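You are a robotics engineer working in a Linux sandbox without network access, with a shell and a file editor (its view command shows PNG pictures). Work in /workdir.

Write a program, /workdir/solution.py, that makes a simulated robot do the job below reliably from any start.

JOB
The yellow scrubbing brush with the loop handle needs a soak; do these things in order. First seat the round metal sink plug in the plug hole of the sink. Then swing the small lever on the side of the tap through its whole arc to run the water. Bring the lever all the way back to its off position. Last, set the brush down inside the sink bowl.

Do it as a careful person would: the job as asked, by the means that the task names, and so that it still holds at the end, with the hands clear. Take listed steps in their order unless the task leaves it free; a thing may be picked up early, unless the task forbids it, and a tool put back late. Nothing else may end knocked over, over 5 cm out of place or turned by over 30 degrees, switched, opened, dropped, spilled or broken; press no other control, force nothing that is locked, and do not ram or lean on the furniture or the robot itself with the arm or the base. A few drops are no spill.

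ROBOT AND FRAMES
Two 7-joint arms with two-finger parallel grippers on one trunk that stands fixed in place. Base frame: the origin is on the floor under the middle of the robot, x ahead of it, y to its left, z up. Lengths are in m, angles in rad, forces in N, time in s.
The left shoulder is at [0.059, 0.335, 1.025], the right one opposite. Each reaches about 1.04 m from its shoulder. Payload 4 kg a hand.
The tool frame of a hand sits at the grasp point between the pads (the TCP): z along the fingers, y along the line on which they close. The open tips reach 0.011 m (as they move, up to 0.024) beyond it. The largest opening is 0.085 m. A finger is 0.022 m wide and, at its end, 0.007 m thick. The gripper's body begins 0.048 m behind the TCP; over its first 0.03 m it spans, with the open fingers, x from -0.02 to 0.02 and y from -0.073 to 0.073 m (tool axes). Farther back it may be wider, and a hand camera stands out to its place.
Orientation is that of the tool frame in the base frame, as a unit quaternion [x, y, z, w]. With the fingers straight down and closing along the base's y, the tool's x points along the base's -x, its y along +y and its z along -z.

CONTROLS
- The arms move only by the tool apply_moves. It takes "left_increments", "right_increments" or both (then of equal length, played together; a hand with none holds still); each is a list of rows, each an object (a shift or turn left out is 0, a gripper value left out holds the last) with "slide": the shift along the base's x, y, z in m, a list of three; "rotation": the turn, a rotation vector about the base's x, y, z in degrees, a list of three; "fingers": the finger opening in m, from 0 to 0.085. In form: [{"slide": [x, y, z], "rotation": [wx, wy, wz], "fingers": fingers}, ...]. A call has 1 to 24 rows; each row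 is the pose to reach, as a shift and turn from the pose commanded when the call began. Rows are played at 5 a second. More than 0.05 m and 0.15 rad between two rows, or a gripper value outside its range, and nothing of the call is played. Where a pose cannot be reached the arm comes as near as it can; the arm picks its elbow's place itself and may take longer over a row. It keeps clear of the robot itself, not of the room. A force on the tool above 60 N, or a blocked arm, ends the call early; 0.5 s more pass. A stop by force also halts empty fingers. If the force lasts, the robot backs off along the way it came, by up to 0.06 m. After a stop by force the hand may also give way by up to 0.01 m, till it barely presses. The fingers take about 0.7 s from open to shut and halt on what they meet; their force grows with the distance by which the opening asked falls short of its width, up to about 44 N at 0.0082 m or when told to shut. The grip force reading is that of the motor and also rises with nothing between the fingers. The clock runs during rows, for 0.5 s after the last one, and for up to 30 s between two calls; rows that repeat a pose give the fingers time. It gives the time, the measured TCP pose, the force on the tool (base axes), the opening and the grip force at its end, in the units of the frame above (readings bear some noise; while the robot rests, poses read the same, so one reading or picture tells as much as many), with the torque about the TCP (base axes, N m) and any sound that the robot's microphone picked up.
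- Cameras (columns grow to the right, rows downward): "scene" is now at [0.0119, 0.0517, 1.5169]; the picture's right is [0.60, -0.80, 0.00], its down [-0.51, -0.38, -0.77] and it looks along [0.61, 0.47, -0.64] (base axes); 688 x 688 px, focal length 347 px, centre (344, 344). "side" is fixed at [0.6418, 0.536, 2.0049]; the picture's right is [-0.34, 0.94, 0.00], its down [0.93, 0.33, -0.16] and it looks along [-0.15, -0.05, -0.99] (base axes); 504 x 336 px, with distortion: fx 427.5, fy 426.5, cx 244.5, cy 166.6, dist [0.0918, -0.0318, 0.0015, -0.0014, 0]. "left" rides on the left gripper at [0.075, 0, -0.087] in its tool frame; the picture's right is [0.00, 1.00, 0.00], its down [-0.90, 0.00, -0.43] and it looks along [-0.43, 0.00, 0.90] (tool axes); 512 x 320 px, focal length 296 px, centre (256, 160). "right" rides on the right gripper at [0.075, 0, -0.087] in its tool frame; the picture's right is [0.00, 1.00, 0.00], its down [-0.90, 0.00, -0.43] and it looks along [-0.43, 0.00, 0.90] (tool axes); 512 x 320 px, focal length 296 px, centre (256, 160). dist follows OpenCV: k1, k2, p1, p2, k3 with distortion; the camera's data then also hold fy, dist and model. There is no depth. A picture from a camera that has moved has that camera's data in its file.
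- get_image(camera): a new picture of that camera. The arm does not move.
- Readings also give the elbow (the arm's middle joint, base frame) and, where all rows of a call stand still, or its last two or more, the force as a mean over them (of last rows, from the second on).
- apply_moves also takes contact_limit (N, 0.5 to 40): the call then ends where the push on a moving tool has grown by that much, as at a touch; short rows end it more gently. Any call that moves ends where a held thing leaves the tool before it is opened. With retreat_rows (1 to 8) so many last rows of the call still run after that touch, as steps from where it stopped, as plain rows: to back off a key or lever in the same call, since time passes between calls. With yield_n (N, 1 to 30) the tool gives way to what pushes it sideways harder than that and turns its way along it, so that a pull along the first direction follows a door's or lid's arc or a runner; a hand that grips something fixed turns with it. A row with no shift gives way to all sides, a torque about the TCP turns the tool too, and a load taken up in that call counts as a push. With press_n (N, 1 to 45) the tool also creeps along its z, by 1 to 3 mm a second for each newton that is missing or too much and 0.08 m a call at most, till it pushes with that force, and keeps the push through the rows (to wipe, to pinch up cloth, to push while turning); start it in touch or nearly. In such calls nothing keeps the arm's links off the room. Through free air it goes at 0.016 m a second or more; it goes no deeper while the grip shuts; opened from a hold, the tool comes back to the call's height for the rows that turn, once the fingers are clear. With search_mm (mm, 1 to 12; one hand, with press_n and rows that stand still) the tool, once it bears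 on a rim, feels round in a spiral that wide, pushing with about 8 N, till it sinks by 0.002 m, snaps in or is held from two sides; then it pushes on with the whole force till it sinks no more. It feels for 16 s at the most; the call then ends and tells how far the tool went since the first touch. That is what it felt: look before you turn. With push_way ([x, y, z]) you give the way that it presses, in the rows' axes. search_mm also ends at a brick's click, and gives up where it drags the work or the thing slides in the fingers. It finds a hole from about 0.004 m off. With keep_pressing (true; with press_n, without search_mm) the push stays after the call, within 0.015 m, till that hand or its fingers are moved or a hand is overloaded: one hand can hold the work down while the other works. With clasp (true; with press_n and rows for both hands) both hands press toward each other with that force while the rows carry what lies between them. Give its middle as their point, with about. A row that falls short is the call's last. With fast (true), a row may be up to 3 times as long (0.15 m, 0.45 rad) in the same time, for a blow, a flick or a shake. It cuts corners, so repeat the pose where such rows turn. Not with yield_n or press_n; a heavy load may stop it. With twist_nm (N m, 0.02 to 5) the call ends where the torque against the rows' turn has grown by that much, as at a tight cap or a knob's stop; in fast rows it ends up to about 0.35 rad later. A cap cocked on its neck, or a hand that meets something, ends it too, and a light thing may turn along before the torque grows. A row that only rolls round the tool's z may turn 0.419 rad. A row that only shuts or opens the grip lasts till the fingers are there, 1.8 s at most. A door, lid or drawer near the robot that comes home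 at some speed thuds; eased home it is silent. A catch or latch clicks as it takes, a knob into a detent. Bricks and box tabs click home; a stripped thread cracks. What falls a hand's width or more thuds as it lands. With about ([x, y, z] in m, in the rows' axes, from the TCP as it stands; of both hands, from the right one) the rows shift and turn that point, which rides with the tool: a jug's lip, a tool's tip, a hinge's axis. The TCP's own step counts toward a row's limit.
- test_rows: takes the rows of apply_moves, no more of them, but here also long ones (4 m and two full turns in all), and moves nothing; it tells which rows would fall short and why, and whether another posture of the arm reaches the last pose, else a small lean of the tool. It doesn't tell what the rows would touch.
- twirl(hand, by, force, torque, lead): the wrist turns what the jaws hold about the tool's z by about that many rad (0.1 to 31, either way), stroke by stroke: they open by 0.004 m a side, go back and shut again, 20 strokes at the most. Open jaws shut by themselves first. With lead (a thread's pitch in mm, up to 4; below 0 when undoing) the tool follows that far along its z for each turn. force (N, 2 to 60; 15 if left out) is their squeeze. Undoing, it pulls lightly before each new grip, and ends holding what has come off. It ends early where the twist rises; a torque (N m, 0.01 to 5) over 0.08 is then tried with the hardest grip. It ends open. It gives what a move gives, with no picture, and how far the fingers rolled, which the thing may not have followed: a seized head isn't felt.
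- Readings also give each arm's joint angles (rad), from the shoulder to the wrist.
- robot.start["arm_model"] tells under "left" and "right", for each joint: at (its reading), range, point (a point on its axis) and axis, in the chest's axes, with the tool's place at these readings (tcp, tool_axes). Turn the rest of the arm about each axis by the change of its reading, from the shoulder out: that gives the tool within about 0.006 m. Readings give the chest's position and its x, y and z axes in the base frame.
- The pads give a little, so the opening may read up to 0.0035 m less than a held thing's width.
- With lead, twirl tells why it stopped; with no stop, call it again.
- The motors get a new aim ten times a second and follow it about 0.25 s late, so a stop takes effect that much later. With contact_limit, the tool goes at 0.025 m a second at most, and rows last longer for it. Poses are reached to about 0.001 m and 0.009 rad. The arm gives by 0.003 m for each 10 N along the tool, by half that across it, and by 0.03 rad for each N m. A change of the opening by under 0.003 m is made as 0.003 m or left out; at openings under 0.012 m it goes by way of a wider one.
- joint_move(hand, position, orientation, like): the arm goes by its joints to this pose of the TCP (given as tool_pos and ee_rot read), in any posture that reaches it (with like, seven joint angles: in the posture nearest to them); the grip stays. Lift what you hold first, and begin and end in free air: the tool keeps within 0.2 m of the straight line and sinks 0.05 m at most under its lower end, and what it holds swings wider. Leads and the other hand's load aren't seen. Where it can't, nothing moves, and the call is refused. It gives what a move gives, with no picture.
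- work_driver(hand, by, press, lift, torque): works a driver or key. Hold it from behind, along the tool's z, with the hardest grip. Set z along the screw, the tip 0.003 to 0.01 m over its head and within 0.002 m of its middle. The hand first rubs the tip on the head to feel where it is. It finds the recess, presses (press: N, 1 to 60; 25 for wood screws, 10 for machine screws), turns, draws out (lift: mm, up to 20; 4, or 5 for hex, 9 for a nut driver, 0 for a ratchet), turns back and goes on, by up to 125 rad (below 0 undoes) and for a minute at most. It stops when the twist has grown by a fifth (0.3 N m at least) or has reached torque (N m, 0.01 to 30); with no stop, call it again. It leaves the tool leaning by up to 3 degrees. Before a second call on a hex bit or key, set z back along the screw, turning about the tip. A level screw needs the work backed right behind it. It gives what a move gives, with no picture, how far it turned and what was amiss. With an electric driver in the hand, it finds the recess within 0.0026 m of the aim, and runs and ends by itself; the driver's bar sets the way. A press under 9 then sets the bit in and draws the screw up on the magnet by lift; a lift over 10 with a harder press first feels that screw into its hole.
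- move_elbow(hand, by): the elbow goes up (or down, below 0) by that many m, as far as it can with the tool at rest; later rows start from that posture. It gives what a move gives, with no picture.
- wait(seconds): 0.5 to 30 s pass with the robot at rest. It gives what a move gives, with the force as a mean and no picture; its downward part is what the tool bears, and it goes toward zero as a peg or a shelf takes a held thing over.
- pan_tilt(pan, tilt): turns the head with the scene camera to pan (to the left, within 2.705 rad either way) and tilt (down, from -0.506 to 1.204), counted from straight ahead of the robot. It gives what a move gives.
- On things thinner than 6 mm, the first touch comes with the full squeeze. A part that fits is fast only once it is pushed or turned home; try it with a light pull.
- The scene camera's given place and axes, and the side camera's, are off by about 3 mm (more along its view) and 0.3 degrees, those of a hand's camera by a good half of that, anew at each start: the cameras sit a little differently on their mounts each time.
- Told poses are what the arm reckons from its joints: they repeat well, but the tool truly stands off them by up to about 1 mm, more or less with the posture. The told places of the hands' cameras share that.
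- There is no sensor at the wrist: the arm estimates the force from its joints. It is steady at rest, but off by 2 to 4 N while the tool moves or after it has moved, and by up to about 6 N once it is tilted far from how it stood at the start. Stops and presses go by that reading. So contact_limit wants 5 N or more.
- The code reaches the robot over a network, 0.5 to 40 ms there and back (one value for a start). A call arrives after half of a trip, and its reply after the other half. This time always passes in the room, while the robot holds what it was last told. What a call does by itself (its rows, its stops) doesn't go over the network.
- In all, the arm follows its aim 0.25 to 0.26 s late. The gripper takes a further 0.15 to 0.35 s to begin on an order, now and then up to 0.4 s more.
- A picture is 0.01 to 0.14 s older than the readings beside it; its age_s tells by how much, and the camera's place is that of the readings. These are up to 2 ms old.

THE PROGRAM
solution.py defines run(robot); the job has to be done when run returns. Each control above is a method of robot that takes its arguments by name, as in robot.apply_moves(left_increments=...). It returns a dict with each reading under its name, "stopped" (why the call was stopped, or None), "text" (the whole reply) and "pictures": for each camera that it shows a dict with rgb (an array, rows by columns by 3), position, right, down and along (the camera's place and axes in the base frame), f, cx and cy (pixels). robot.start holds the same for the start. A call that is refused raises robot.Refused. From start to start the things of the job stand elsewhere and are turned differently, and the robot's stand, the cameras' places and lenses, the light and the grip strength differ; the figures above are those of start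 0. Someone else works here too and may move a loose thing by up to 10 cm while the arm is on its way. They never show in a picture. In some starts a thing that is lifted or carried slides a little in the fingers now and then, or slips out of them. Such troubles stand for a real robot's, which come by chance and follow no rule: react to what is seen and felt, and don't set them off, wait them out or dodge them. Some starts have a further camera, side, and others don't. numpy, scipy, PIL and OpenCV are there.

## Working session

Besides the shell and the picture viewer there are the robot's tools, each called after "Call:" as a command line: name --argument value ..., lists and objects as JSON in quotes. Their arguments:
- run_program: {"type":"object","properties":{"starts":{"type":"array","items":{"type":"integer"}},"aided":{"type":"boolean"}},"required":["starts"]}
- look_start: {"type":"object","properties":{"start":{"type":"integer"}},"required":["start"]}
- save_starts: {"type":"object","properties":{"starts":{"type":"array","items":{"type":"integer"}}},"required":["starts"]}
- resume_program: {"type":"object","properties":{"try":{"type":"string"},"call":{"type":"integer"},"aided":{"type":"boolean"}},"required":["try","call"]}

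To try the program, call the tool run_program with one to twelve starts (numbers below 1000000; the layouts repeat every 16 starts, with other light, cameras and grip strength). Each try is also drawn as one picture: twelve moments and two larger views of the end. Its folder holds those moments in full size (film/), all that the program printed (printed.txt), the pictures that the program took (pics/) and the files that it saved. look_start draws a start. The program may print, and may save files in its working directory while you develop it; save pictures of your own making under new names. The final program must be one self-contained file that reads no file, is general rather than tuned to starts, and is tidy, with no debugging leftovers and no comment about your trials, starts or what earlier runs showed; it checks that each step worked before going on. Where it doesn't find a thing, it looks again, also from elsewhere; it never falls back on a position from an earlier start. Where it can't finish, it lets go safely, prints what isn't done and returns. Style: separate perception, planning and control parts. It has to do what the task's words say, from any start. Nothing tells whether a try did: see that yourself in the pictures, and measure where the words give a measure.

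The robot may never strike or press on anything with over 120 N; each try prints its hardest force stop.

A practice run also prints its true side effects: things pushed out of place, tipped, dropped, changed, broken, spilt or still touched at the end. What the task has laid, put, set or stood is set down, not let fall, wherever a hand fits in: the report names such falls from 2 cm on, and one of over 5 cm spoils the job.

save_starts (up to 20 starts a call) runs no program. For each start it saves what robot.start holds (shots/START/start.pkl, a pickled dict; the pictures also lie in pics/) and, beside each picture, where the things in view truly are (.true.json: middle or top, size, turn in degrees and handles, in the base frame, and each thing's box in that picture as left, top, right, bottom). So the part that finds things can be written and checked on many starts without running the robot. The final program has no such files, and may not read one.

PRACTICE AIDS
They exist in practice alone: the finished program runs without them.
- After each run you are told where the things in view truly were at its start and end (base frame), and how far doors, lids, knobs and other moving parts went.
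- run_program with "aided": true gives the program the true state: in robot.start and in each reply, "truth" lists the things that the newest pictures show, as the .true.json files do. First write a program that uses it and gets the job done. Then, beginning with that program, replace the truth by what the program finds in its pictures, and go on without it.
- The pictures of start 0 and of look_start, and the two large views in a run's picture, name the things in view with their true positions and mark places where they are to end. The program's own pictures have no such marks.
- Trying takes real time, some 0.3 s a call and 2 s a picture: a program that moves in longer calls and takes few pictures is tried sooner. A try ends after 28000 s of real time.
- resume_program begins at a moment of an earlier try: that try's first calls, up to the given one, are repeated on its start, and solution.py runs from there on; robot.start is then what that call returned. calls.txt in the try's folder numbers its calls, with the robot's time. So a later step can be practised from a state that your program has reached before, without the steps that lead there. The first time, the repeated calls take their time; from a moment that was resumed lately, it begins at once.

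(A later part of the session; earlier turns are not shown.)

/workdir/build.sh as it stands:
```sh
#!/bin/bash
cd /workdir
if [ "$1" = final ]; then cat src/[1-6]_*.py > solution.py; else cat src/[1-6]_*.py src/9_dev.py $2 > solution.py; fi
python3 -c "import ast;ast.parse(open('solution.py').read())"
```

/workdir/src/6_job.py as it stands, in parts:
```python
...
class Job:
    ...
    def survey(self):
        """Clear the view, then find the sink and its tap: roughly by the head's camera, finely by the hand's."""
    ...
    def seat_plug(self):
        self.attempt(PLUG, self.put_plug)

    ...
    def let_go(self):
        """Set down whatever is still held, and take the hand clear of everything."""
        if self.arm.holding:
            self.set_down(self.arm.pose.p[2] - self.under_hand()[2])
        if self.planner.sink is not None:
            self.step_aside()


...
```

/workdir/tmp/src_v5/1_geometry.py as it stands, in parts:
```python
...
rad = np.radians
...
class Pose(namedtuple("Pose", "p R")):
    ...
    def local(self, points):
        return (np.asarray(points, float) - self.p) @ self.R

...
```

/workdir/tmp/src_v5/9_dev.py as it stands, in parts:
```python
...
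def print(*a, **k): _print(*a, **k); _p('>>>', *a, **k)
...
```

```bash
cd /workdir && cat src/5_*.py src/9_dev.py tmp/flip.py
```

```text
# ======================================================================================
# Control
# ======================================================================================

ARM_STIFFNESS = 1700
HELD_OPENING = 0.011


class Slipped(Trouble):
    """What the hand held has left it."""


class FellShort(Trouble):
    """The arm did not get to a pose in free air."""


class Link:
    """The robot, with its newest readings."""

    def __init__(self, robot):
        self.robot, self.readings = robot, dict(robot.start)

    def call(self, name, **arguments):
        try:
            reply = getattr(self.robot, name)(**arguments)
        except self.robot.Refused as refusal:
            raise Trouble(f"{name} was refused: {refusal}") from None
        self.readings.update(reply)
        return reply


class Arm:
    """One arm. Rows count from the commanded pose, so that is kept here as aim."""

    def __init__(self, link, side):
        self.link, self.side = link, side
        chest = Pose(np.array(link.readings["chest position"]), np.array(link.readings["chest axes"]).T)
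        model = link.readings["arm_model"][side]
        self.shoulder, self.sense = chest.at(model["point"][1]), np.sign(model["axis"][0][2])
        self.aim = self.pose
        self.holding = False

    def reading(self, name):
        return np.array(self.link.readings[f"{self.side}_{name}"], float)

    @property
    def pose(self):
        return Pose(self.reading("tool_pos"), Rotation.from_quat(self.reading("ee_rot")).as_matrix())

    @property
    def opening(self):
        return float(self.reading("opening"))

    @property
    def force(self):
        return self.reading("force")

    def lag(self, direction):
        """How far the tool is held back from its aim, along a direction."""
        return abs((self.aim.p - self.pose.p) @ direction)

    def body(self):
        pose = self.pose
        return np.vstack([placed(hand_body(self.opening), pose),
                          arm_body(self.shoulder, self.reading("elbow"), pose.backed(WRIST_TO_TCP).p)])

    def play(self, poses, fingers=None, touch=None):
        """Go through the poses. Tells whether a touch of that many newtons ended it early."""
        calls = -(-len(poses) // 24)
        for part in np.array_split(np.arange(len(poses)), calls):
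            path = [self.aim] + [poses[i] for i in part]
            rows = [{"slide": (pose.p - self.aim.p).tolist(),
                     "rotation": np.degrees(rotation_vector(pose.R @ self.aim.R.T)).tolist()} for pose in path[1:]]
            if fingers is not None:
                rows[0]["fingers"] = float(fingers)
            limits = {"contact_limit": float(touch)} if touch else {}
            stopped = self.link.call("apply_moves", **{f"{self.side}_increments": rows}, **limits)["stopped"]
            touched = bool(stopped and touch and "as was asked" in stopped)
            self.aim = self._reached(path) if touched else self.pose if stopped else path[-1]
            if self.holding and (self.opening < HELD_OPENING or "left the tool" in (stopped or "")):
                self.holding = False
                raise Slipped("it slipped out of the fingers")
            if touched:
                return True
            if stopped:
                raise Trouble(stopped)
        return False

    def _reached(self, path):
        rows = [row for a, b in zip(path, path[1:]) for row in straight(a, b, 0.0002)]
        return min(rows, key=lambda row: length(row.p - self.pose.p))

    def follow(self, poses, fingers=None, within=0.003):
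        """Go through free air, and make sure of having arrived."""
        self.play(poses, fingers)
        goal = poses[-1]
        for _ in range(2):
            if length(goal.p - self.pose.p) <= within and length(rotation_vector(goal.R @ self.pose.R.T)) < 0.025:
                return
            if length(goal.p - self.pose.p) > 0.04:
                break
            self.aim = self.pose
            self.play(straight(self.aim, goal, 0.02))
        if length(goal.p - self.pose.p) > max(within, 0.006):
            self.aim = self.pose
            raise FellShort("the arm fell short of a pose")

    def move(self, goal, fingers=None, spacing=ROW_SHIFT, within=0.003):
        self.follow(straight(self.aim, goal, spacing), fingers, within)

    def feel(self, goal, force, spacing):
        """Go towards a pose till something is touched. Tells whether it was."""
        return self.play(straight(self.aim, goal, spacing), touch=force)

    def nudge(self, shift, spacing=0.002):
        """Shift the aim while in touch with something, where the tool need not follow."""
        self.play(straight(self.aim, self.aim.shifted(shift), spacing))

    def press_down(self, force):
        """From a touch: push down with this force, then ease off, also half of the sideways strain."""
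        start, at_rest = self.aim, self.force[2]
        while (missing := force - (self.force[2] - at_rest)) > 2 and start.p[2] - self.aim.p[2] < 0.042:
            self.nudge(-np.clip(missing / ARM_STIFFNESS, 0.002, 0.014) * UP)
        self.nudge((self.pose.p - self.aim.p) * [0.5, 0.5, 1], 0.005)

    def resists_pull(self):
        """Whether what the hand holds stays put under a light pull upwards."""
        height = self.pose.p[2]
        self.nudge(0.0035 * UP)
        risen = self.pose.p[2] - height
        self.nudge(-0.0035 * UP)
        return risen < 0.0016

    def grip(self):
        self.play([self.aim], fingers=0)
        self.holding = self.opening >= HELD_OPENING

    def release(self, opening):
        self.holding = False
        self.play([self.aim], fingers=opening)

    def rest(self, azimuth):
        """Go to a resting pose; if possible by the joints, which leaves the elbow up and the shoulder unwound."""
        goal = resting_pose(self.shoulder, azimuth)
        joints = [self.sense * azimuth, 0.1, 0, 1.25, 0, 1.8, self.sense * rad(140)]
        with contextlib.suppress(Trouble):
            self.link.call("joint_move", hand=self.side, position=goal.p.tolist(), like=np.array(joints).tolist(),
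                           orientation=Rotation.from_matrix(goal.R).as_quat().tolist())
            self.aim = self.pose
        if length(goal.p - self.pose.p) > 0.04:
            self.move(goal, within=0.04)


class Eyes:
    """Takes pictures with the head's camera and the working hand's."""

    def __init__(self, link, arm, other_arm):
        self.link, self.arm, self.other_arm = link, arm, other_arm
        self.first_gaze = self.gaze = tuple(link.readings["head pan, tilt"])

    def shot(self, camera):
        """A picture is older than the pose told with it, so the robot first comes to rest."""
        self.link.call("wait", seconds=0.5)
        return self.link.call("get_image", camera=camera)["pictures"][camera]

    def hand(self):
        shot = self.shot(self.arm.side)
        return Picture(shot, placed(finger_body(self.arm.opening) + [0, 0, 0, 0.002], self.arm.pose))

    def head(self, pan=0.0, tilt=0.0):
        gaze = (self.first_gaze[0] + pan, float(np.clip(self.first_gaze[1] + tilt, -0.5, 1.2)))
        if gaze != self.gaze:
            self.link.call("pan_tilt", pan=gaze[0], tilt=gaze[1])
            self.gaze = gaze
        shot = self.shot("scene")
        return Picture(shot, np.vstack([self.arm.body(), self.other_arm.body()]))




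# ---- DEV ONLY
import json as _json, time as _time, sys as _sys
_L = {'n': 0, 'truth': {}, 'log': []}
_call = Link.call
_F = open('dev.txt', 'w'); _print = print
def _p(*a, **k): _print(*a, **k, file=_F); _F.flush()
def print(*a, **k): _print(*a, **k); _p('>>>', *a, **k)
def _r(v, k=1): return np.round(np.array(v, float), k).tolist()
def _dcall(self, name, **a):
    r = _call(self, name, **a); _L['n'] += 1
    _L['truth'] = {t['name']: t for t in r.get('truth') or []} or _L['truth']
    fr = _sys._getframe(1); names = []
    while fr and len(names) < (6 if name in ('get_image', 'wait') else 5): names.append(fr.f_code.co_name); fr = fr.f_back
    who = '<'.join(n for n in names[1:] if n not in ('follow', 'move', 'run', 'attempt', '<module>', 'hand', 'head'))
    if name == 'get_image':
        r0, r = r, self.readings
        _L['log'].append(dict(cam=a['camera'], who=who, t=r['time'], opening=r['left_opening'], pos=r['left_tool_pos'], rot=r['left_ee_rot'], elbow=r['left_elbow'], rpos=r['right_tool_pos'], rrot=r['right_ee_rot'], relbow=r['right_elbow'], truth=r.get('truth')))
        _json.dump(_L['log'], open('log.json', 'w'))
        _p(f"  [{_L['n']}] pic {len(_L['log'])} {a['camera']} {who}"); r = r0
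    elif name != 'wait':
        X_ = [l for l in r['text'].split('\n') if not l.startswith(('left_', 'right_', 'chest', 'head', 'time', 'left j', 'right j', 'stopped in'))]
        _p(f"  [{_L['n']}] t{r['time']} {who} {r['left_tool_pos']} F{r['left_force']} op{r['left_opening']} q{_r(r['left_joint angles'])} e{r['left_elbow'][2]}", ('STOP ' + r['stopped'][:130]) if r['stopped'] else '', ('TEXT ' + str(X_)) if X_ else '')
    return r
Link.call = _dcall
def _wrap(name, key=None):
    f = globals()[name]
    def g(*a, **k):
        t = _time.process_time(); out = f(*a, **k); o = out
        if isinstance(o, list): _p('   ', name, 'others', [round(float(x[1]), 2) for x in o[1:5]], end=''); o = o[0] if o else (None, 0)
        T = _L['truth'].get(key); e = ''
        if isinstance(o[0], Pose):
            row = row_of(o[0]); d = f'{_r(row[:3], 4)} ypr{_r(np.degrees(row[3:]))}'
            if T:
                c = o[0].at({'plug': [0, 0, .0135], 'scrubbing brush': [0, 0, .042]}.get(key, [0, 0, 0]))
                e = f"ERR {_r((c - T.get('centre', T.get('top'))) * 1000)} yaw {T.get('yaw')} tilt {T.get('tilt')}"
        else:
            d = None if o[0] is None else round(float(np.degrees(o[0])), 1); e = f"true {T.get('now')}" if T else ''
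        _p(f'    = {name} {d} m={float(o[1]):.2f} {e} ({_time.process_time() - t:.1f}s)')
        return out
    globals()[name] = g
for _n, _k in dict(find_sink='kitchen sink plug hole', refine_sink='kitchen sink plug hole', find_drain='kitchen sink plug hole', find_tap=None, find_spout='tap spout', find_lever='tap lever', find_plugs='plug', track_plug='plug', find_brushes='scrubbing brush').items(): _wrap(_n, _k)
PLUG = PLUG._replace(find=find_plugs); BRUSH = BRUSH._replace(find=find_brushes)

_la = lever_angle
def lever_angle(tap, p):
    a = _la(tap, p); _p('      tool angle', round(float(np.degrees(a)), 2)); return a

# ---- DEV experiment: overturn the plug on purpose, then seat it
def run(robot):
    job = Job(robot); P = job.planner
    rng = np.random.default_rng(int(abs(robot.start['left_tool_pos'][0]) * 1e4))
    job.survey(); job.pick_up(PLUG, None)
    bowl = rng.random() < 0.35
    spot = P.sink.at([rng.uniform(-.1, .0), rng.uniform(-.12, -.05), .24] if bowl else [rng.uniform(.31, .36), rng.uniform(-.2, -.08), .245])
    for _ in range(30):
        goal = Pose(spot, pointing_down(bearing(spot - job.arm.shoulder) + np.pi + rng.uniform(-1.5, 1.5), rad(-88)))
        if P.merit([goal], hand_body(.02)) > 0.3: break
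    job.go(goal); job.arm.release(.085); job.arm.move(job.arm.aim.shifted(.06 * UP))
    print('dropped', 'bowl' if bowl else 'top')
    if not bowl and rng.random() < 0.6:
        real, n = disc_pose, [0]
        def limited(plug, lean, side): return real(plug, min(lean, 0) - 1e-3 * lean if P.sink.local(plug.p)[2] > .1 else lean, side)
        globals()['disc_pose'] = limited; print('lean limited')
    pick = job.pick_up
    job.pick_up = lambda kind, last: pick(kind, job.under_hand() if last is None else last)
    try: job.seat_plug()
    except Trouble as t: print('FAILED', t)
    job.let_go()
```

```bash
cd /workdir && cat src/6_*.py
```

```text
# ======================================================================================
# The job
# ======================================================================================

# What differs between the plug and the brush when they are looked for and picked up.
Kind = namedtuple("Kind", "name body mark find doubtful sure plan_grasp")
PLUG = Kind("plug", PLUG_BODY, KNOB, find_plugs, 0.3, 0.43, Planner.plug_grasp)
BRUSH = Kind("brush", BRUSH_BODY, BRUSH_GRIP, find_brushes, 0.35, 0.55, Planner.brush_grasp)

ATTEMPTS = 10
SEATING_FORCES = (42, 48)
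LEVER_STEP, LEVER_TOLERANCES = rad(2), rad([1.5, 3, 7])
FORK_OPEN, FORK_NARROW, FORK_PLAY = 0.045, 0.026, rad(4)


class Lost(Trouble):
    """A thing is nowhere to be seen."""


class Job:
    def __init__(self, robot):
        self.link = Link(robot)
        self.arm, self.other_arm = Arm(self.link, "left"), Arm(self.link, "right")
        self.eyes = Eyes(self.link, self.arm, self.other_arm)
        self.planner = Planner(self.arm.shoulder)
        self.seen_at = {}
        self.lever = 0.0
        self.plug_drift = np.zeros(3)
        self.hold = self.load = None

    # ---- getting about

    def travel(self, goal, fingers, within):
        body = np.vstack([hand_body(max(self.arm.opening, fingers or 0)), self.load if self.arm.holding else NOTHING])
        self.arm.follow(self.planner.route(self.arm.aim, goal, body, self.arm.holding), fingers, within)

    def go(self, goal, fingers=None, within=0.003):
        """Go by a clear route. If the arm falls short, it is drawn in, unwound and sent once more."""
        try:
            self.travel(goal, fingers, within)
        except FellShort:
            azimuth = bearing(self.arm.aim.p - self.arm.shoulder)
            self.travel(resting_pose(self.arm.shoulder, azimuth), None, 0.1)
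            self.arm.rest(azimuth)
            self.travel(goal, fingers, within)

    def step_aside(self):
        """Take the hand out of the head camera's view of the sink and the worktop."""
        outward = bearing(self.planner.sink.p - self.arm.shoulder) + rad(30)
        self.go(resting_pose(self.arm.shoulder, outward), fingers=0.085, within=0.02)

    # ---- finding things

    def survey(self):
        """Clear the view, then find the sink and its tap: roughly by the head's camera, finely by the hand's."""
        self.other_arm.rest(rad(-5))
        self.arm.rest(rad(90))
        for pan, tilt in ((0, 0), (0.3, 0.1), (-0.35, 0.1), (0.8, 0), (-0.8, 0)):
            overview = self.eyes.head(pan, tilt)
            sink, match = find_sink(overview)
            if match > 0.3 and self.measure_sink(sink, overview):
                self.note_things(overview)
                return
        raise Trouble("the sink was not found")

    def measure_sink(self, rough, overview):
        tap = Pose(rough.at(TAP_ON_SINK), rough.R)
        spout_angle, _ = find_spout([overview], tap)
        self.planner.set_sink(rough, tap, spout_angle)
        pictures = []
        for place, swing in (([-0.06, -0.17, 0.42], -20), ([0.12, -0.15, 0.36], -5)):
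            self.go(Pose(rough.at(place), pointing_down(bearing(rough.R[:, 1]) + rad(swing - 15), rad(15))))
            pictures.append(self.eyes.hand())
        sink, match = refine_sink(pictures, rough)
        self.planner.set_sink(sink, Pose(sink.at(TAP_ON_SINK), sink.R), spout_angle)
        return match > 0.3

    def note(self, kind, pose):
        self.seen_at[kind.name] = pose
        self.planner.things[kind.name] = placed(kind.body, pose)

    def note_things(self, overview):
        for kind in (PLUG, BRUSH):
            pose = self.pick_out(kind, overview)
            if pose is not None:
                self.note(kind, pose)

    def pick_out(self, kind, picture, expected=None):
        """The best sighting that is sure, or that is doubtful but just where the thing is expected; else None."""
        for pose, match in kind.find(picture, self.planner.sink):
            as_expected = expected is not None and length(pose.p - expected.p) < 0.015
            if match > (kind.doubtful if as_expected else kind.sure):
                return pose
        return None

    def likely_places(self, kind, last_known):
        """Where a thing last was, then where the head's camera seems to show it, then everywhere in turn."""
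        sink = self.planner.sink
        if last_known is not None:
            yield last_known
        for pan, tilt in ((0, 0), (-0.35, 0.1)):
            self.step_aside()
            guesses = [pose.p for pose, match in kind.find(self.eyes.head(pan, tilt), sink) if match > kind.doubtful]
            yield from distinct(guesses, 0.06)[:2]
        yield from sink.at(grid((-0.1, 0.1), (-0.11, 0.05), [0.0]))
        yield from sink.at(grid((0.33, 0.53, 0.73, -0.36), (-0.24, -0.08, 0.1), [BOWL_DEPTH]))

    def search(self, kind, last_known):
        """Look for a thing with the hand's camera; a doubtful sighting gets a second look from straight over it."""
        for target in self.likely_places(kind, last_known):
            for _ in range(2):
                try:
                    self.go(self.planner.view(target, self.arm.aim), fingers=0.085)
                except OutOfReach:
                    break
                fits = kind.find(self.eyes.hand(), self.planner.sink)
                if not fits or fits[0][1] < kind.doubtful:
                    break
                if fits[0][1] > kind.sure:
                    return fits[0][0]
                target = fits[0][0].p
        raise Lost(f"the {kind.name} was not found")

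    # ---- picking up

    def pick_up(self, kind, last_known):
        """Take a thing and lift it. The hold is then the tool's pose in the thing's frame."""
        pose = self.seen_at.pop(kind.name, None)
        for failures in range(ATTEMPTS):
            self.planner.things.pop(kind.name, None)
            if pose is None:
                pose = self.search(kind, last_known)
            last_known = pose.p
            grasp = kind.plan_grasp(self.planner, pose, self.arm.aim)
            if kind is PLUG and overturned(pose):
                pose, arrived = self.approach_disc(pose, grasp)
            else:
                pose, arrived = self.approach(kind, pose, grasp, min(0.008 + 0.005 * failures, 0.025))
            if not arrived:
                continue
            self.arm.grip()
            if grasp.widths[0] < self.arm.opening < grasp.widths[1]:
                self.hold = pose.inverse().times(self.arm.pose)
                self.load = placed(kind.body, self.hold.inverse())
                self.arm.move(self.arm.aim.shifted(CARRY_HEIGHT * UP), spacing=0.015)
                return
            self.arm.release(grasp.opening)
            self.arm.move(self.arm.aim.backed(0.06))
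            pose = None
        raise Trouble(f"the {kind.name} could not be picked up")

    def approach(self, kind, pose, grasp, agreement):
        """Bring the open fingers around a thing, looking from afar and from near; the two looks must agree.

        Gives the thing's pose and whether the fingers arrived.
        """
        self.planner.things[kind.name] = placed(kind.body, pose)
        self.go(looking(pose.times(grasp.hold), FAR_LOOK), fingers=0.085)
        self.planner.things.pop(kind.name)
        for tolerance in (0.035, agreement):
            expected, pose = pose, self.pick_out(kind, self.eyes.hand(), pose)
            if pose is None:
                return None, False
            pose = self.aligned(kind, pose, expected)
            if length(pose.at(kind.mark) - expected.at(kind.mark)) > tolerance \
                    or length(rotation_vector(pose.R @ expected.R.T)) > 0.1 + 6 * tolerance:
                return pose, False
            self.arm.move(pose.times(grasp.hold).backed(NEAR_LOOK), fingers=grasp.opening, within=0.0015)
        touched = self.arm.feel(pose.times(grasp.hold), 8, 0.005)
        if not touched and self.still_there(kind, pose):
            return pose, True
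        self.arm.move(self.arm.aim.backed(0.06))
        return None, False

    def approach_disc(self, plug, grasp):
        """The same for an overturned plug. On the way in it shows only its edge, so the hand goes by touch."""
        self.planner.things[PLUG.name] = placed(PLUG.body, plug)
        self.go(plug.times(grasp.hold).backed(NEAR_LOOK), fingers=grasp.opening, within=0.0015)
        self.planner.things.pop(PLUG.name)
        if not self.arm.feel(plug.times(grasp.hold), 8, 0.005):
            return plug, True
        self.arm.move(self.arm.aim.backed(0.06))
        return None, False

    @staticmethod
    def aligned(kind, pose, expected):
        """The brush looks much alike from both ends: keep to the end that was planned for."""
        if kind is BRUSH and pose.R[:, 0] @ expected.R[:, 0] < 0:
            return Pose(pose.p, pose.R @ turn(UP, np.pi))
        return pose

    def still_there(self, kind, pose):
        picture = self.eyes.hand()
        if kind is BRUSH:
            return brush_match(picture, pose) > 0.4
        found, match = find_near([picture], PLUG_OUTLINE, pose, 0.008)
        return match > 0.25 and length((found.p - pose.p)[:2]) < 0.005

    def held(self):
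        """The pose of the thing in the hand."""
        return self.arm.pose.times(self.hold.inverse())

    def carry(self, goal):
        stop = self.planner.lane(self.arm.aim, self.held())
        if stop is not None:
            self.go(stop)
        self.go(goal)

    def set_down(self, reach):
        """Lower what the hand holds till it stands, then open and draw back. Tells whether it met a support."""
        landed = self.arm.feel(self.arm.aim.shifted(-reach * UP), 6, 0.003)
        if landed:
            self.arm.press_down(10)
        self.arm.release(min(0.085, self.arm.opening + 0.03))
        self.arm.move(self.arm.aim.backed(0.06), spacing=0.02)
        return landed

    def under_hand(self):
        """The point of the worktop, or of the bowl's floor, that lies under the hand."""
        local = self.planner.sink.local(self.arm.pose.p)
        local[2] = 0 if bowl_margin(local) > 0 else BOWL_DEPTH
        return self.planner.sink.at(local)

    def attempt(self, kind, put):
        """Pick a thing up and put it in its place; again if it slips away, is in trouble or does not end up there."""
        last_known = None
        for _ in range(ATTEMPTS):
            try:
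                if last_known is not None:
                    self.arm.move(self.arm.aim.backed(0.03), spacing=0.015)
                if not self.arm.holding:
                    self.pick_up(kind, last_known)
                put()
                return
            except Lost:
                raise
            except Trouble as trouble:
                last_known = self.under_hand()
                surface = "the bowl" if last_known[2] < self.planner.sink.p[2] + BOWL_DEPTH / 2 else "the worktop"
                print(f"Trying the {kind.name} again; over {surface}, {trouble}.")
        raise Trouble(f"the {kind.name} could not be brought to its place")

    # ---- the plug

    def seat_plug(self):
        self.attempt(PLUG, self.put_plug)

    def put_plug(self):
        """Lower the plug by sight and press it in. If it ends off centre, the next attempt allows for that."""
        if self.arm.opening > PLUG_OPENING:
            self.carry(self.planner.plug_rest(self.hold, self.arm.aim).times(self.hold).shifted(0.04 * UP))
            self.set_down(0.06)
            raise Trouble("it was upside down and had to be turned")
        self.carry(self.planner.over_hole(self.planner.plug_seat(self.hold).times(self.hold).R))
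        picture = self.eyes.hand()
        hole, match = find_drain(picture, self.planner.sink)
        if match < 0.4:
            hole = self.planner.sink
        target = hole.p - self.plug_drift
        self.lower_plug(picture, target + 0.05 * UP)
        self.lower_plug(self.eyes.hand(), target + 0.014 * UP)
        self.arm.nudge((target - self.held().p) * [1, 1, 0])
        fast = self.arm.feel(self.arm.aim.shifted(-0.03 * UP), 6, 0.0015) and self.press_plug_home()
        self.arm.release(PLUG_OPENING)
        self.arm.move(self.arm.aim.backed(0.06), spacing=0.02)
        plug, match, offset = find_seated_plug(self.eyes.hand(), hole)
        if match < 0.3:
            raise Trouble("it is not over the hole")
        self.note(PLUG, plug)
        print(f"The plug is pressed in {offset * 1000:.1f} mm off centre and {'holds' if fast else 'gives'} "
              "under a light pull.")
        if offset > (0.0035 if fast else 0.002):
            self.plug_drift += np.clip(plug.p - hole.p, -0.004, 0.004) * [0.5, 0.5, 0]
            raise Trouble("it does not sit true")

    def lower_plug(self, picture, goal):
        """See how the plug sits in the fingers and bring it to a point."""
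        plug, match = track_plug(picture, self.held())
        if match > 0.3:
            self.hold = plug.inverse().times(self.arm.pose)
        self.arm.move(self.arm.pose.shifted(goal - self.held().p), spacing=0.02, within=0.0015)

    def press_plug_home(self):
        """Tells whether the plug held under a light pull. A pull can ease it, so a press always comes last."""
        for force in SEATING_FORCES:
            self.arm.press_down(force)
            if fast := self.arm.resists_pull():
                break
        self.arm.press_down(force)
        return fast

    # ---- the lever

    def run_water(self):
        self.measure_tap()
        try:
            self.bring_lever(LEVER_ARC)
        finally:
            self.bring_lever(0.0)
        self.planner.note_lever()

    def measure_tap(self):
        """Find the tap from two sides, and the lever's angle."""
        near = lever_pose(self.planner.tap, 0, self.planner.lever_fork())
        pictures = []
        for view in (near.backed(0.16).shifted(-0.1 * self.planner.tap.R[:, 1]), near.backed(0.08)):
            self.go(view, fingers=0.085)
            pictures.append(self.eyes.hand())
        tap, match = find_tap(pictures, self.planner.tap)
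        if match < 0.25:
            raise Trouble("the tap was not found")
        self.planner.tap = tap
        self.lever, _ = find_lever(pictures, tap)

    def bring_lever(self, stop):
        """Lead the lever to one end of its arc, more firmly each time, till touch and sight agree that it is there."""
        tap, fork, way = self.planner.tap, self.planner.lever_fork(), 1 if stop else -1
        for firmness, tolerance in enumerate(LEVER_TOLERANCES, 1):
            felt_at = self.throw_lever(fork, stop, way, firmness)
            self.arm.move(lever_pose(tap, LEVER_ARC / 4, fork).backed(0.08), fingers=0.085)
            seen_at, match = find_lever([self.eyes.hand()], tap)
            self.lever = seen_at if match > 0.25 or felt_at is None else felt_at
            if felt_at is not None and way * (stop - self.lever) < tolerance:
                print(f"The lever is against its stop at {np.degrees(abs(self.lever)):.0f} degrees.")
                return
        raise Trouble("the lever did not reach the end of its arc")

    def throw_lever(self, fork, stop, way, firmness):
        """Straddle the lever, push it to a stop and draw off. Gives the angle at which the stop was felt, or None."""
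        tap = self.planner.tap
        around = lever_pose(tap, self.lever, fork)
        self.arm.move(around.backed(0.06), fingers=FORK_OPEN)
        felt_at = None
        if not self.arm.feel(around, 10, 0.005):
            self.arm.release(FORK_NARROW)
            stalled = self.push_lever(fork, stop, way, firmness)
            eased = lever_angle(tap, self.arm.pose.p) - way * FORK_PLAY
            felt_at = eased if stalled else None
            self.arm.play(straight(self.arm.aim, lever_pose(tap, eased, fork), 0.005))
            self.arm.release(FORK_OPEN)
        self.arm.move(self.arm.aim.backed(0.07), spacing=0.02)
        return felt_at

    def push_lever(self, fork, stop, way, firmness):
        """Along the arc, then on in short steps. Tells whether the pads fell behind their aim, as at a stop."""
        tap = self.planner.tap
        first, *steps = stop + way * (FORK_PLAY + LEVER_STEP * np.arange(1, 12))
        if self.arm.play(lever_arc(tap, self.lever, first, fork), touch=40):
            return False
        sliding_lag = self.arm.lag(fork[:, 1])
        for angle in steps:
            self.arm.play([lever_pose(tap, angle, fork)] * 2)
            if self.arm.lag(fork[:, 1]) > sliding_lag + 0.002 * firmness:
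                return True
            if way * (lever_angle(tap, self.arm.pose.p) - stop) > 3 * FORK_PLAY:
                break
        return False

    # ---- the brush

    def place_brush(self):
        self.attempt(BRUSH, self.put_brush)

    def put_brush(self):
        place = self.planner.brush_place(self.hold, self.arm.aim)
        self.carry(place.times(self.hold).shifted(0.04 * UP))
        if not self.set_down(0.06):
            raise Trouble("it met no support")
        brush = self.pick_out(BRUSH, self.eyes.hand())
        if brush is None:
            brush = self.search(BRUSH, place.p)
        self.note(BRUSH, brush)
        local = self.planner.sink.local(brush.at(BRUSH_MIDDLE))
        if bowl_margin(local) < 0 or local[2] > BOWL_DEPTH / 2:
            raise Trouble("it is not in the bowl")
        print("The brush rests in the bowl.")

    # ---- the end

    def let_go(self):
        """Set down whatever is still held, and take the hand clear of everything."""
        if self.arm.holding:
            self.set_down(self.arm.pose.p[2] - self.under_hand()[2])
        if self.planner.sink is not None:
            self.step_aside()


def run(robot):
    job = Job(robot)
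    steps = [("find the sink", job.survey), ("seat the plug", job.seat_plug),
             ("run the water and shut it off", job.run_water), ("set the brush in the bowl", job.place_brush)]
    try:
        while steps:
            steps[0][1]()
            steps.pop(0)
        print("The job is done.")
    except Exception as trouble:
        print(f"Not done: {', '.join(name for name, _ in steps)} ({trouble}).")
    try:
        job.let_go()
    except Trouble as trouble:
        print(f"The hand could not be drawn back ({trouble}).")
```

```bash
cd /workdir && tail -n 14 runs/032_start8/dev.txt | cut -c1-330; echo; tail -n 14 runs/032_start12/dev.txt | cut -c1-330; ls runs/032_start8 runs/032_start8/film
```

```text
    = find_drain [0.3954, 0.7632, 0.7396] ypr[-44.8, 0.0, 0.0] m=0.00 ERR [-2.6, -2.8, -0.4] yaw -45.0 tilt None (0.0s)
    find_plugs others [0.18, 0.17, 0.11, 0.1]    = find_plugs [0.6982, 0.4578, 0.9096] ypr[0.0, 0.0, 0.0] m=0.75 ERR [-0.8, 0.8, 0.1] yaw 80.0 tilt 0 (0.3s)
  [14] t23.2 approach<pick_up [0.6813, 0.465, 0.9992] F[1.3, 0.7, -0.8] op0.0452 q[-0.5, 0.7, -0.5, 1.1, 0.2, 1.2, -2.6] e1.3401  
  [16] pic 5 left approach<pick_up
    = find_drain [0.3954, 0.7632, 0.7396] ypr[-44.8, 0.0, 0.0] m=0.00 ERR [-2.6, -2.8, -0.4] yaw -45.0 tilt None (0.0s)
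    find_plugs others [0.14, 0.13, 0.13, 0.12]    = find_plugs [0.6987, 0.4581, 0.9096] ypr[0.0, 0.0, 0.0] m=0.77 ERR [-0.3, 1.1, 0.1] yaw 80.0 tilt 0 (0.3s)
  [17] t26.1 approach<pick_up [0.6825, 0.4651, 0.9997] F[0.8, 0.1, -0.7] op0.0452 q[-0.5, 0.7, -0.5, 1.1, 0.2, 1.2, -2.6] e1.3391  
  [18] t28.8 feel<approach<pick_up [0.6952, 0.4594, 0.9458] F[0.3, 0.0, -0.1] op0.0452 q[-0.5, 0.8, -0.5, 1.1, 0.2, 1.1, -2.6] e1.322  
  [20] pic 6 left still_there<approach<pick_up
  [21] t31.3 grip<pick_up [0.6954, 0.4593, 0.9463] F[0.4, -0.6, -0.5] op0.0205 q[-0.5, 0.8, -0.5, 1.1, 0.2, 1.1, -2.6] e1.3231  
  [22] t32.6 pick_up [0.6947, 0.4596, 0.9967] F[-0.6, -0.6, -1.4] op0.0205 q[-0.5, 0.8, -0.5, 1.0, 0.2, 1.2, -2.6] e1.3322  
  [23] t38.5 travel<go [0.5317, 0.3275, 1.1463] F[1.1, -0.4, -1.3] op0.0205 q[-0.2, 0.5, -0.7, 1.0, 0.6, 1.8, -2.0] e1.397  
  [24] t43.4 travel<go [0.4738, 0.3196, 1.1464] F[1.2, 0.3, -1.8] op0.02 q[0.5, -0.4, 0.5, 2.3, 0.2, 0.1, -0.0] e1.4111  
  [25] t47.2 travel<go [0.4813, 0.3553, 1.0975] F[0.4, -0.4, -0.4] op0.02 q[1.6, -1.7, 1.2, 1.9, 0.5, 0.9, 0.9] e0.9779 STOP stopped in row 17 (left hand): the arm was blocked (upper arm on something outside); the commanded pose is now the measured one TEXT ['the left upper arm leant on something, up to 64 N', 'hardest press of 

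    = find_drain [0.3957, 0.7647, 0.7407] ypr[-45.0, 0.0, 0.0] m=0.00 ERR [-2.3, -1.3, 0.7] yaw -45.0 tilt None (0.0s)
    find_plugs others [0.72, 0.72, 0.72, 0.36]    = find_plugs [0.4328, 0.3325, 0.9107] ypr[0.0, 0.0, 0.0] m=0.72 ERR [-0.2, 0.5, 1.2] yaw -117.0 tilt 0 (0.2s)
  [14] t25.9 approach<pick_up [0.4231, 0.3477, 1.0] F[0.3, 0.1, 0.8] op0.0452 q[-0.7, 0.2, -0.5, 1.9, -0.2, 1.0, -1.8] e1.4411  
  [16] pic 5 left approach<pick_up
    = find_drain [0.3957, 0.7647, 0.7407] ypr[-45.0, 0.0, 0.0] m=0.00 ERR [-2.3, -1.3, 0.7] yaw -45.0 tilt None (0.0s)
    find_plugs others [0.72, 0.72, 0.72, 0.09]    = find_plugs [0.4329, 0.3323, 0.9107] ypr[0.0, 0.0, 0.0] m=0.72 ERR [-0.1, 0.3, 1.2] yaw -117.0 tilt 0 (0.2s)
  [17] t28.0 approach<pick_up [0.4231, 0.3477, 1.0] F[0.4, 0.1, 0.7] op0.0452 q[-0.7, 0.1, -0.5, 1.9, -0.2, 1.0, -1.8] e1.4411  
  [18] t30.7 feel<approach<pick_up [0.4308, 0.3354, 0.9471] F[-2.7, 1.1, 0.2] op0.0452 q[-0.6, 0.2, -0.5, 2.0, -0.2, 0.8, -1.9] e1.4339  
  [20] pic 6 left still_there<approach<pick_up
  [21] t33.2 grip<pick_up [0.4307, 0.3355, 0.9475] F[-2.9, 1.1, 0.5] op0.0208 q[-0.6, 0.2, -0.5, 2.0, -0.2, 0.8, -1.9] e1.434  
  [22] t34.5 pick_up [0.4306, 0.3359, 0.9974] F[-1.7, -0.7, -1.5] op0.0208 q[-0.6, 0.2, -0.5, 1.9, -0.2, 1.0, -1.9] e1.441  
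  [23] t39.7 travel<go [0.4319, 0.3306, 1.1474] F[1.2, -2.0, -1.4] op0.0208 q[-0.4, 0.1, -0.7, 1.5, 0.4, 1.5, -1.4] e1.4441  
  [24] t44.2 travel<go [0.4337, 0.3246, 1.1471] F[-1.5, -2.0, -1.5] op0.0208 q[0.8, -0.7, 0.7, 2.4, 0.0, 0.3, 0.4] e1.362  
  [25] t48.0 travel<go [0.4774, 0.3627, 1.061] F[-3.1, -2.0, -0.7] op0.0205 q[1.6, -1.7, 1.3, 1.9, 0.3, 0.9, 1.2] e0.9801 STOP stopped in row 17 (left hand): the arm was blocked (upper arm on something outside); the commanded pose is now the measured one TEXT ['the left upper arm leant on something, up to 66 N', 'hardest press o
runs/032_start8:
calls.txt
dev.txt
film
film.png
log.json
pics
printed.txt
solution.py

runs/032_start8/film:
00_0s.png
01_7s.png
02_8s.png
03_8s.png
04_13s.png
05_21s.png
06_26s.png
07_31s.png
08_38s.png
09_38s.png
10_47s.png
11_47s.png
```

```bash
cd /workdir; cat tmp/resume_plug.py; echo ------; cat tmp/seatbias.py; echo ------; cat tmp/dev.py | head -60; cat tmp/v.sh
```

```text
# ---- DEV experiment: survey, then the plug only
def run(robot):
    job = Job(robot)
    try:
        job.survey(); job.seat_plug()
    except Trouble as t: print('FAILED', t)
    job.let_go()
------

# ---- DEV experiment: stop after the plug; odd readings of the start get a steady 4 mm tracking error
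_tp = track_plug
def run(robot):
    global track_plug
    if BIAS:
        def track_plug(picture, near):
            p, m = _tp(picture, near); return p.shifted(np.array([0.0035, 0.002, 0])), m
    job = Job(robot)
    job.survey(); job.seat_plug()
BIAS = True
------
import sys,glob,json,pickle,time,os
import numpy as np
from PIL import Image
_src=''.join(open(f).read() for f in sorted(glob.glob('/workdir/src/[1-6]_*.py')))
exec(compile(_src,'solution','exec'))
def shot(p):
    d=json.load(open(p.replace('.png','.json'))); d['rgb']=np.array(Image.open(p).convert('RGB')); return d
def tool_of(d):
    C=np.column_stack([d['right'],d['down'],d['along']]); M=np.column_stack([[0,1,0],[-.903,0,-.43],[-.43,0,.903]])
    R=Rotation.from_matrix(C@M.T).as_matrix(); return Pose(np.array(d['position'])-R@HAND_CAMERA,R)
def hand_pic(p,opening=.085):
    d=shot(p); return Picture(d,placed(finger_body(opening),tool_of(d)))
def truth(s):
    T={}
    for f in sorted(glob.glob(f'/workdir/shots/{s%16}/pics/*.true.json')):
        for t in json.load(open(f))['things']: T[t['name']]=t
    return T
def true_sink(s): return Pose(np.array(truth(s)['kitchen sink plug hole']['top']),turn(UP,rad(-45)))
def draw(pic,items,k=2,crop=None,dim=True):
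    im=pic.rgb.copy()
    if dim: im[pic.seen==0]=im[pic.seen==0]//2+np.array([0,0,90],'u1')
    x0,y0,x1,y1=crop or (0,0,im.shape[1],im.shape[0])
    im=cv2.warpAffine(im,np.array([[k,0,(-x0+.5)*k-.5],[0,k,(-y0+.5)*k-.5]],float),(int((x1-x0)*k),int((y1-y0)*k)),flags=cv2.INTER_CUBIC)
    for o,pose,col in items:
        P=pose.at(o.points); P=P+o.radii[:,None]*unit(np.cross(o.tangents@pose.R.T,P-pic.camera.p))
        for q in (pic.project(P)-[x0,y0]+.5)*k: cv2.circle(im,(int(q[0]),int(q[1])),1,col,-1)
    return im
def around(pic,P,half):
    q=pic.project(P).astype(int); return (q[0]-half,q[1]-half,q[0]+half,q[1]+half)
def sheet(ims,cols,name='/workdir/tmp/a.png'):
    w=max(i.shape[1] for i in ims);h=max(i.shape[0] for i in ims)
    M=np.zeros((h*((len(ims)+cols-1)//cols),w*cols,3),'u1')
    for k,i in enumerate(ims): M[k//cols*h:k//cols*h+i.shape[0],k%cols*w:k%cols*w+i.shape[1]]=i
    Image.fromarray(M).save(name)
def mm(v): return np.round(np.array(v)*1000,1)

def run_pics(d):
    """list of (Picture, logentry, truthdict, toolpose) for a run folder"""
    L=json.load(open(d+'/log.json')); fs=sorted(f for f in glob.glob(d+'/pics/*.png') if not os.path.basename(f).startswith('000_'))
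    assert len(fs)==len(L),(len(fs),len(L))
    return list(zip(fs,L))
def load(f,l):
    tool=Pose(np.array(l['pos']),Rotation.from_quat(l['rot']).as_matrix())
    T={t['name']:t for t in l.get('truth') or []}
    if l['cam']=='left': body=placed(finger_body(l['opening'])+[0,0,0,.002],tool)
    else:
        rt=Pose(np.array(l['rpos']),Rotation.from_quat(l['rrot']).as_matrix())
        body=np.vstack([placed(hand_body(l['opening']),tool),arm_body(np.array([.059,.335,1.025]),np.array(l['elbow']),tool.backed(.31).p),placed(hand_body(.085),rt),arm_body(np.array([.059,-.335,1.025]),np.array(l['relbow']),rt.backed(.31).p)])
    return Picture(shot(f),body),tool,T
def true_brush(T):
    b=T['scrubbing brush']; R=turn(UP,rad(b['yaw'])); return Pose(np.array(b['centre'])-R@[0,0,.042],R)
def draw_brush(pic,pose,im=None,col=(255,0,0),k=1):
    im=cv2.resize(pic.rgb,None,fx=k,fy=k,interpolation=cv2.INTER_CUBIC) if im is None else im
    for part in YELLOW_PARTS: cv2.polylines(im,[cv2.convexHull(np.int32((pic.project(pose.at(part))+.5)*k))],True,col,1)
    return im
def gray(a): return np.dstack([np.uint8(np.clip(a,0,1)*255)]*3)
def true_brush(T):
    b=T['scrubbing brush']; c=np.array(b['centre']); best=None
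    if b['tilt']<3 or not b.get('handles'):
        R=turn(UP,rad(b['yaw'])); return Pose(c-R@[0,0,.042],R)
#!/bin/bash
# v.sh dir from to : compact view of dev.txt
sed -n "${2:-1},${3:-1000}p" /workdir/runs/$1/dev.txt | sed -E 's/ q\[[^]]*\] e[0-9.]+//; s/STOP stopped in row ([0-9]+) \(left hand\): the force on the tool changed.*/TOUCH r\1/; s/, / /g; s/ypr\[0.0 0.0 0.0\]//; s/ +/ /g' | cut -c1-${4:-260}
```

```bash
cd /workdir && cat > tmp/twostage.py <<'EOF'

# ---- DEV experiment: overturned plug, first grasp with little lean so that it has to be turned in two stages
def run(robot):
    job = Job(robot); P = job.planner
    real = disc_pose
    def limited(plug, lean, side): return real(plug, min(lean, rad(-5)) - 1e-3 * lean if P.sink.local(plug.p)[2] > .1 else lean, side)
    globals()['disc_pose'] = limited
    try:
        job.survey(); job.seat_plug()
    except Trouble as t: print('FAILED', t)
    job.let_go()
EOF
./build.sh dev tmp/twostage.py; sed -n 20,28p runs/030_start218/calls.txt | cut -c1-200; cat runs/031*/printed.txt
```

```text
20 28.6 s get_image
21 30.0 s apply_moves
22 31.3 s apply_moves
23 33.0 s apply_moves
24 34.0 s apply_moves
25 35.2 s apply_moves
26 36.2 s wait
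27 36.2 s get_image
28 38.2 s apply_moves
Trying the plug again; over the worktop, it slipped out of the fingers.
Trying the plug again; over the bowl, it was upside down and had to be turned.
The plug is pressed in 3.0 mm off centre and holds under a light pull.
```

Call:
resume_program --try "030_start218" --call 24 --aided true

```text
start 218: the program ran to its end; ended at 237 s after 125 calls; force stops 0; side effects: none; picture: runs/033_start218/film.png
truly, at the start (base frame, m): plug middle [0.56, 0.406, 0.923], turned -111.0 degrees; kitchen sink plug hole top [0.398, 0.766, 0.74], turned -45.0 degrees; tap lever middle [0.585, 0.869, 0.982], turned to -0.0 degrees (shut 0.0, open 40.0); scrubbing brush middle [0.694, 0.102, 0.952], turned -147.0 degrees; sink bowl inside top [0.377, 0.745, 0.74], turned -45.0 degrees; sponge middle [0.632, 0.313, 0.926]
truly, at the end (base frame, m): plug middle [0.4, 0.765, 0.754], turned 120.0 degrees; kitchen sink plug hole top [0.398, 0.766, 0.74], turned -45.0 degrees; tap lever middle [0.585, 0.869, 0.982], turned to -0.0 degrees (shut 0.0, open 40.0); scrubbing brush middle [0.694, 0.102, 0.952], turned -147.0 degrees; sink bowl inside top [0.377, 0.745, 0.74], turned -45.0 degrees; pump valve middle [0.364, -0.673, 0.99], turned to -0.0 degrees (shut 0.0, open 90.0); tap spout middle [0.51, 0.84, 1.182], turned to 20.0 degrees (shut 0.0, open 60.0)
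truly, parts that move: tap lever turns from 0 (shut) to 40 (open) degrees: -0 at the start, -0 to -0 on the way, -0 at the end; pump valve turns from 0 (shut) to 90 (open) degrees: -0 at the start, -0 to -0 on the way, -0 at the end; tap spout turns from 0 (shut) to 60 (open) degrees: 20 at the start, 20 to 20 on the way, 20 at the end; top drawer slides from 0 (shut) to 475 (open) mm: 0 at the start, 0 to 0 on the way, 0 at the end; second drawer slides from 0 (shut) to 475 (open) mm: 0 at the start, 0 to 0 on the way, 0 at the end
Trying the plug again; over the bowl, it was upside down and had to be turned.
Trying the plug again; over the bowl, it was upside down and had to be turned.
The plug is pressed in 7.6 mm off centre and gives under a light pull.
Trying the plug again; over the bowl, it does not sit true.
The plug is pressed in 1.7 mm off centre and holds under a light pull.
```

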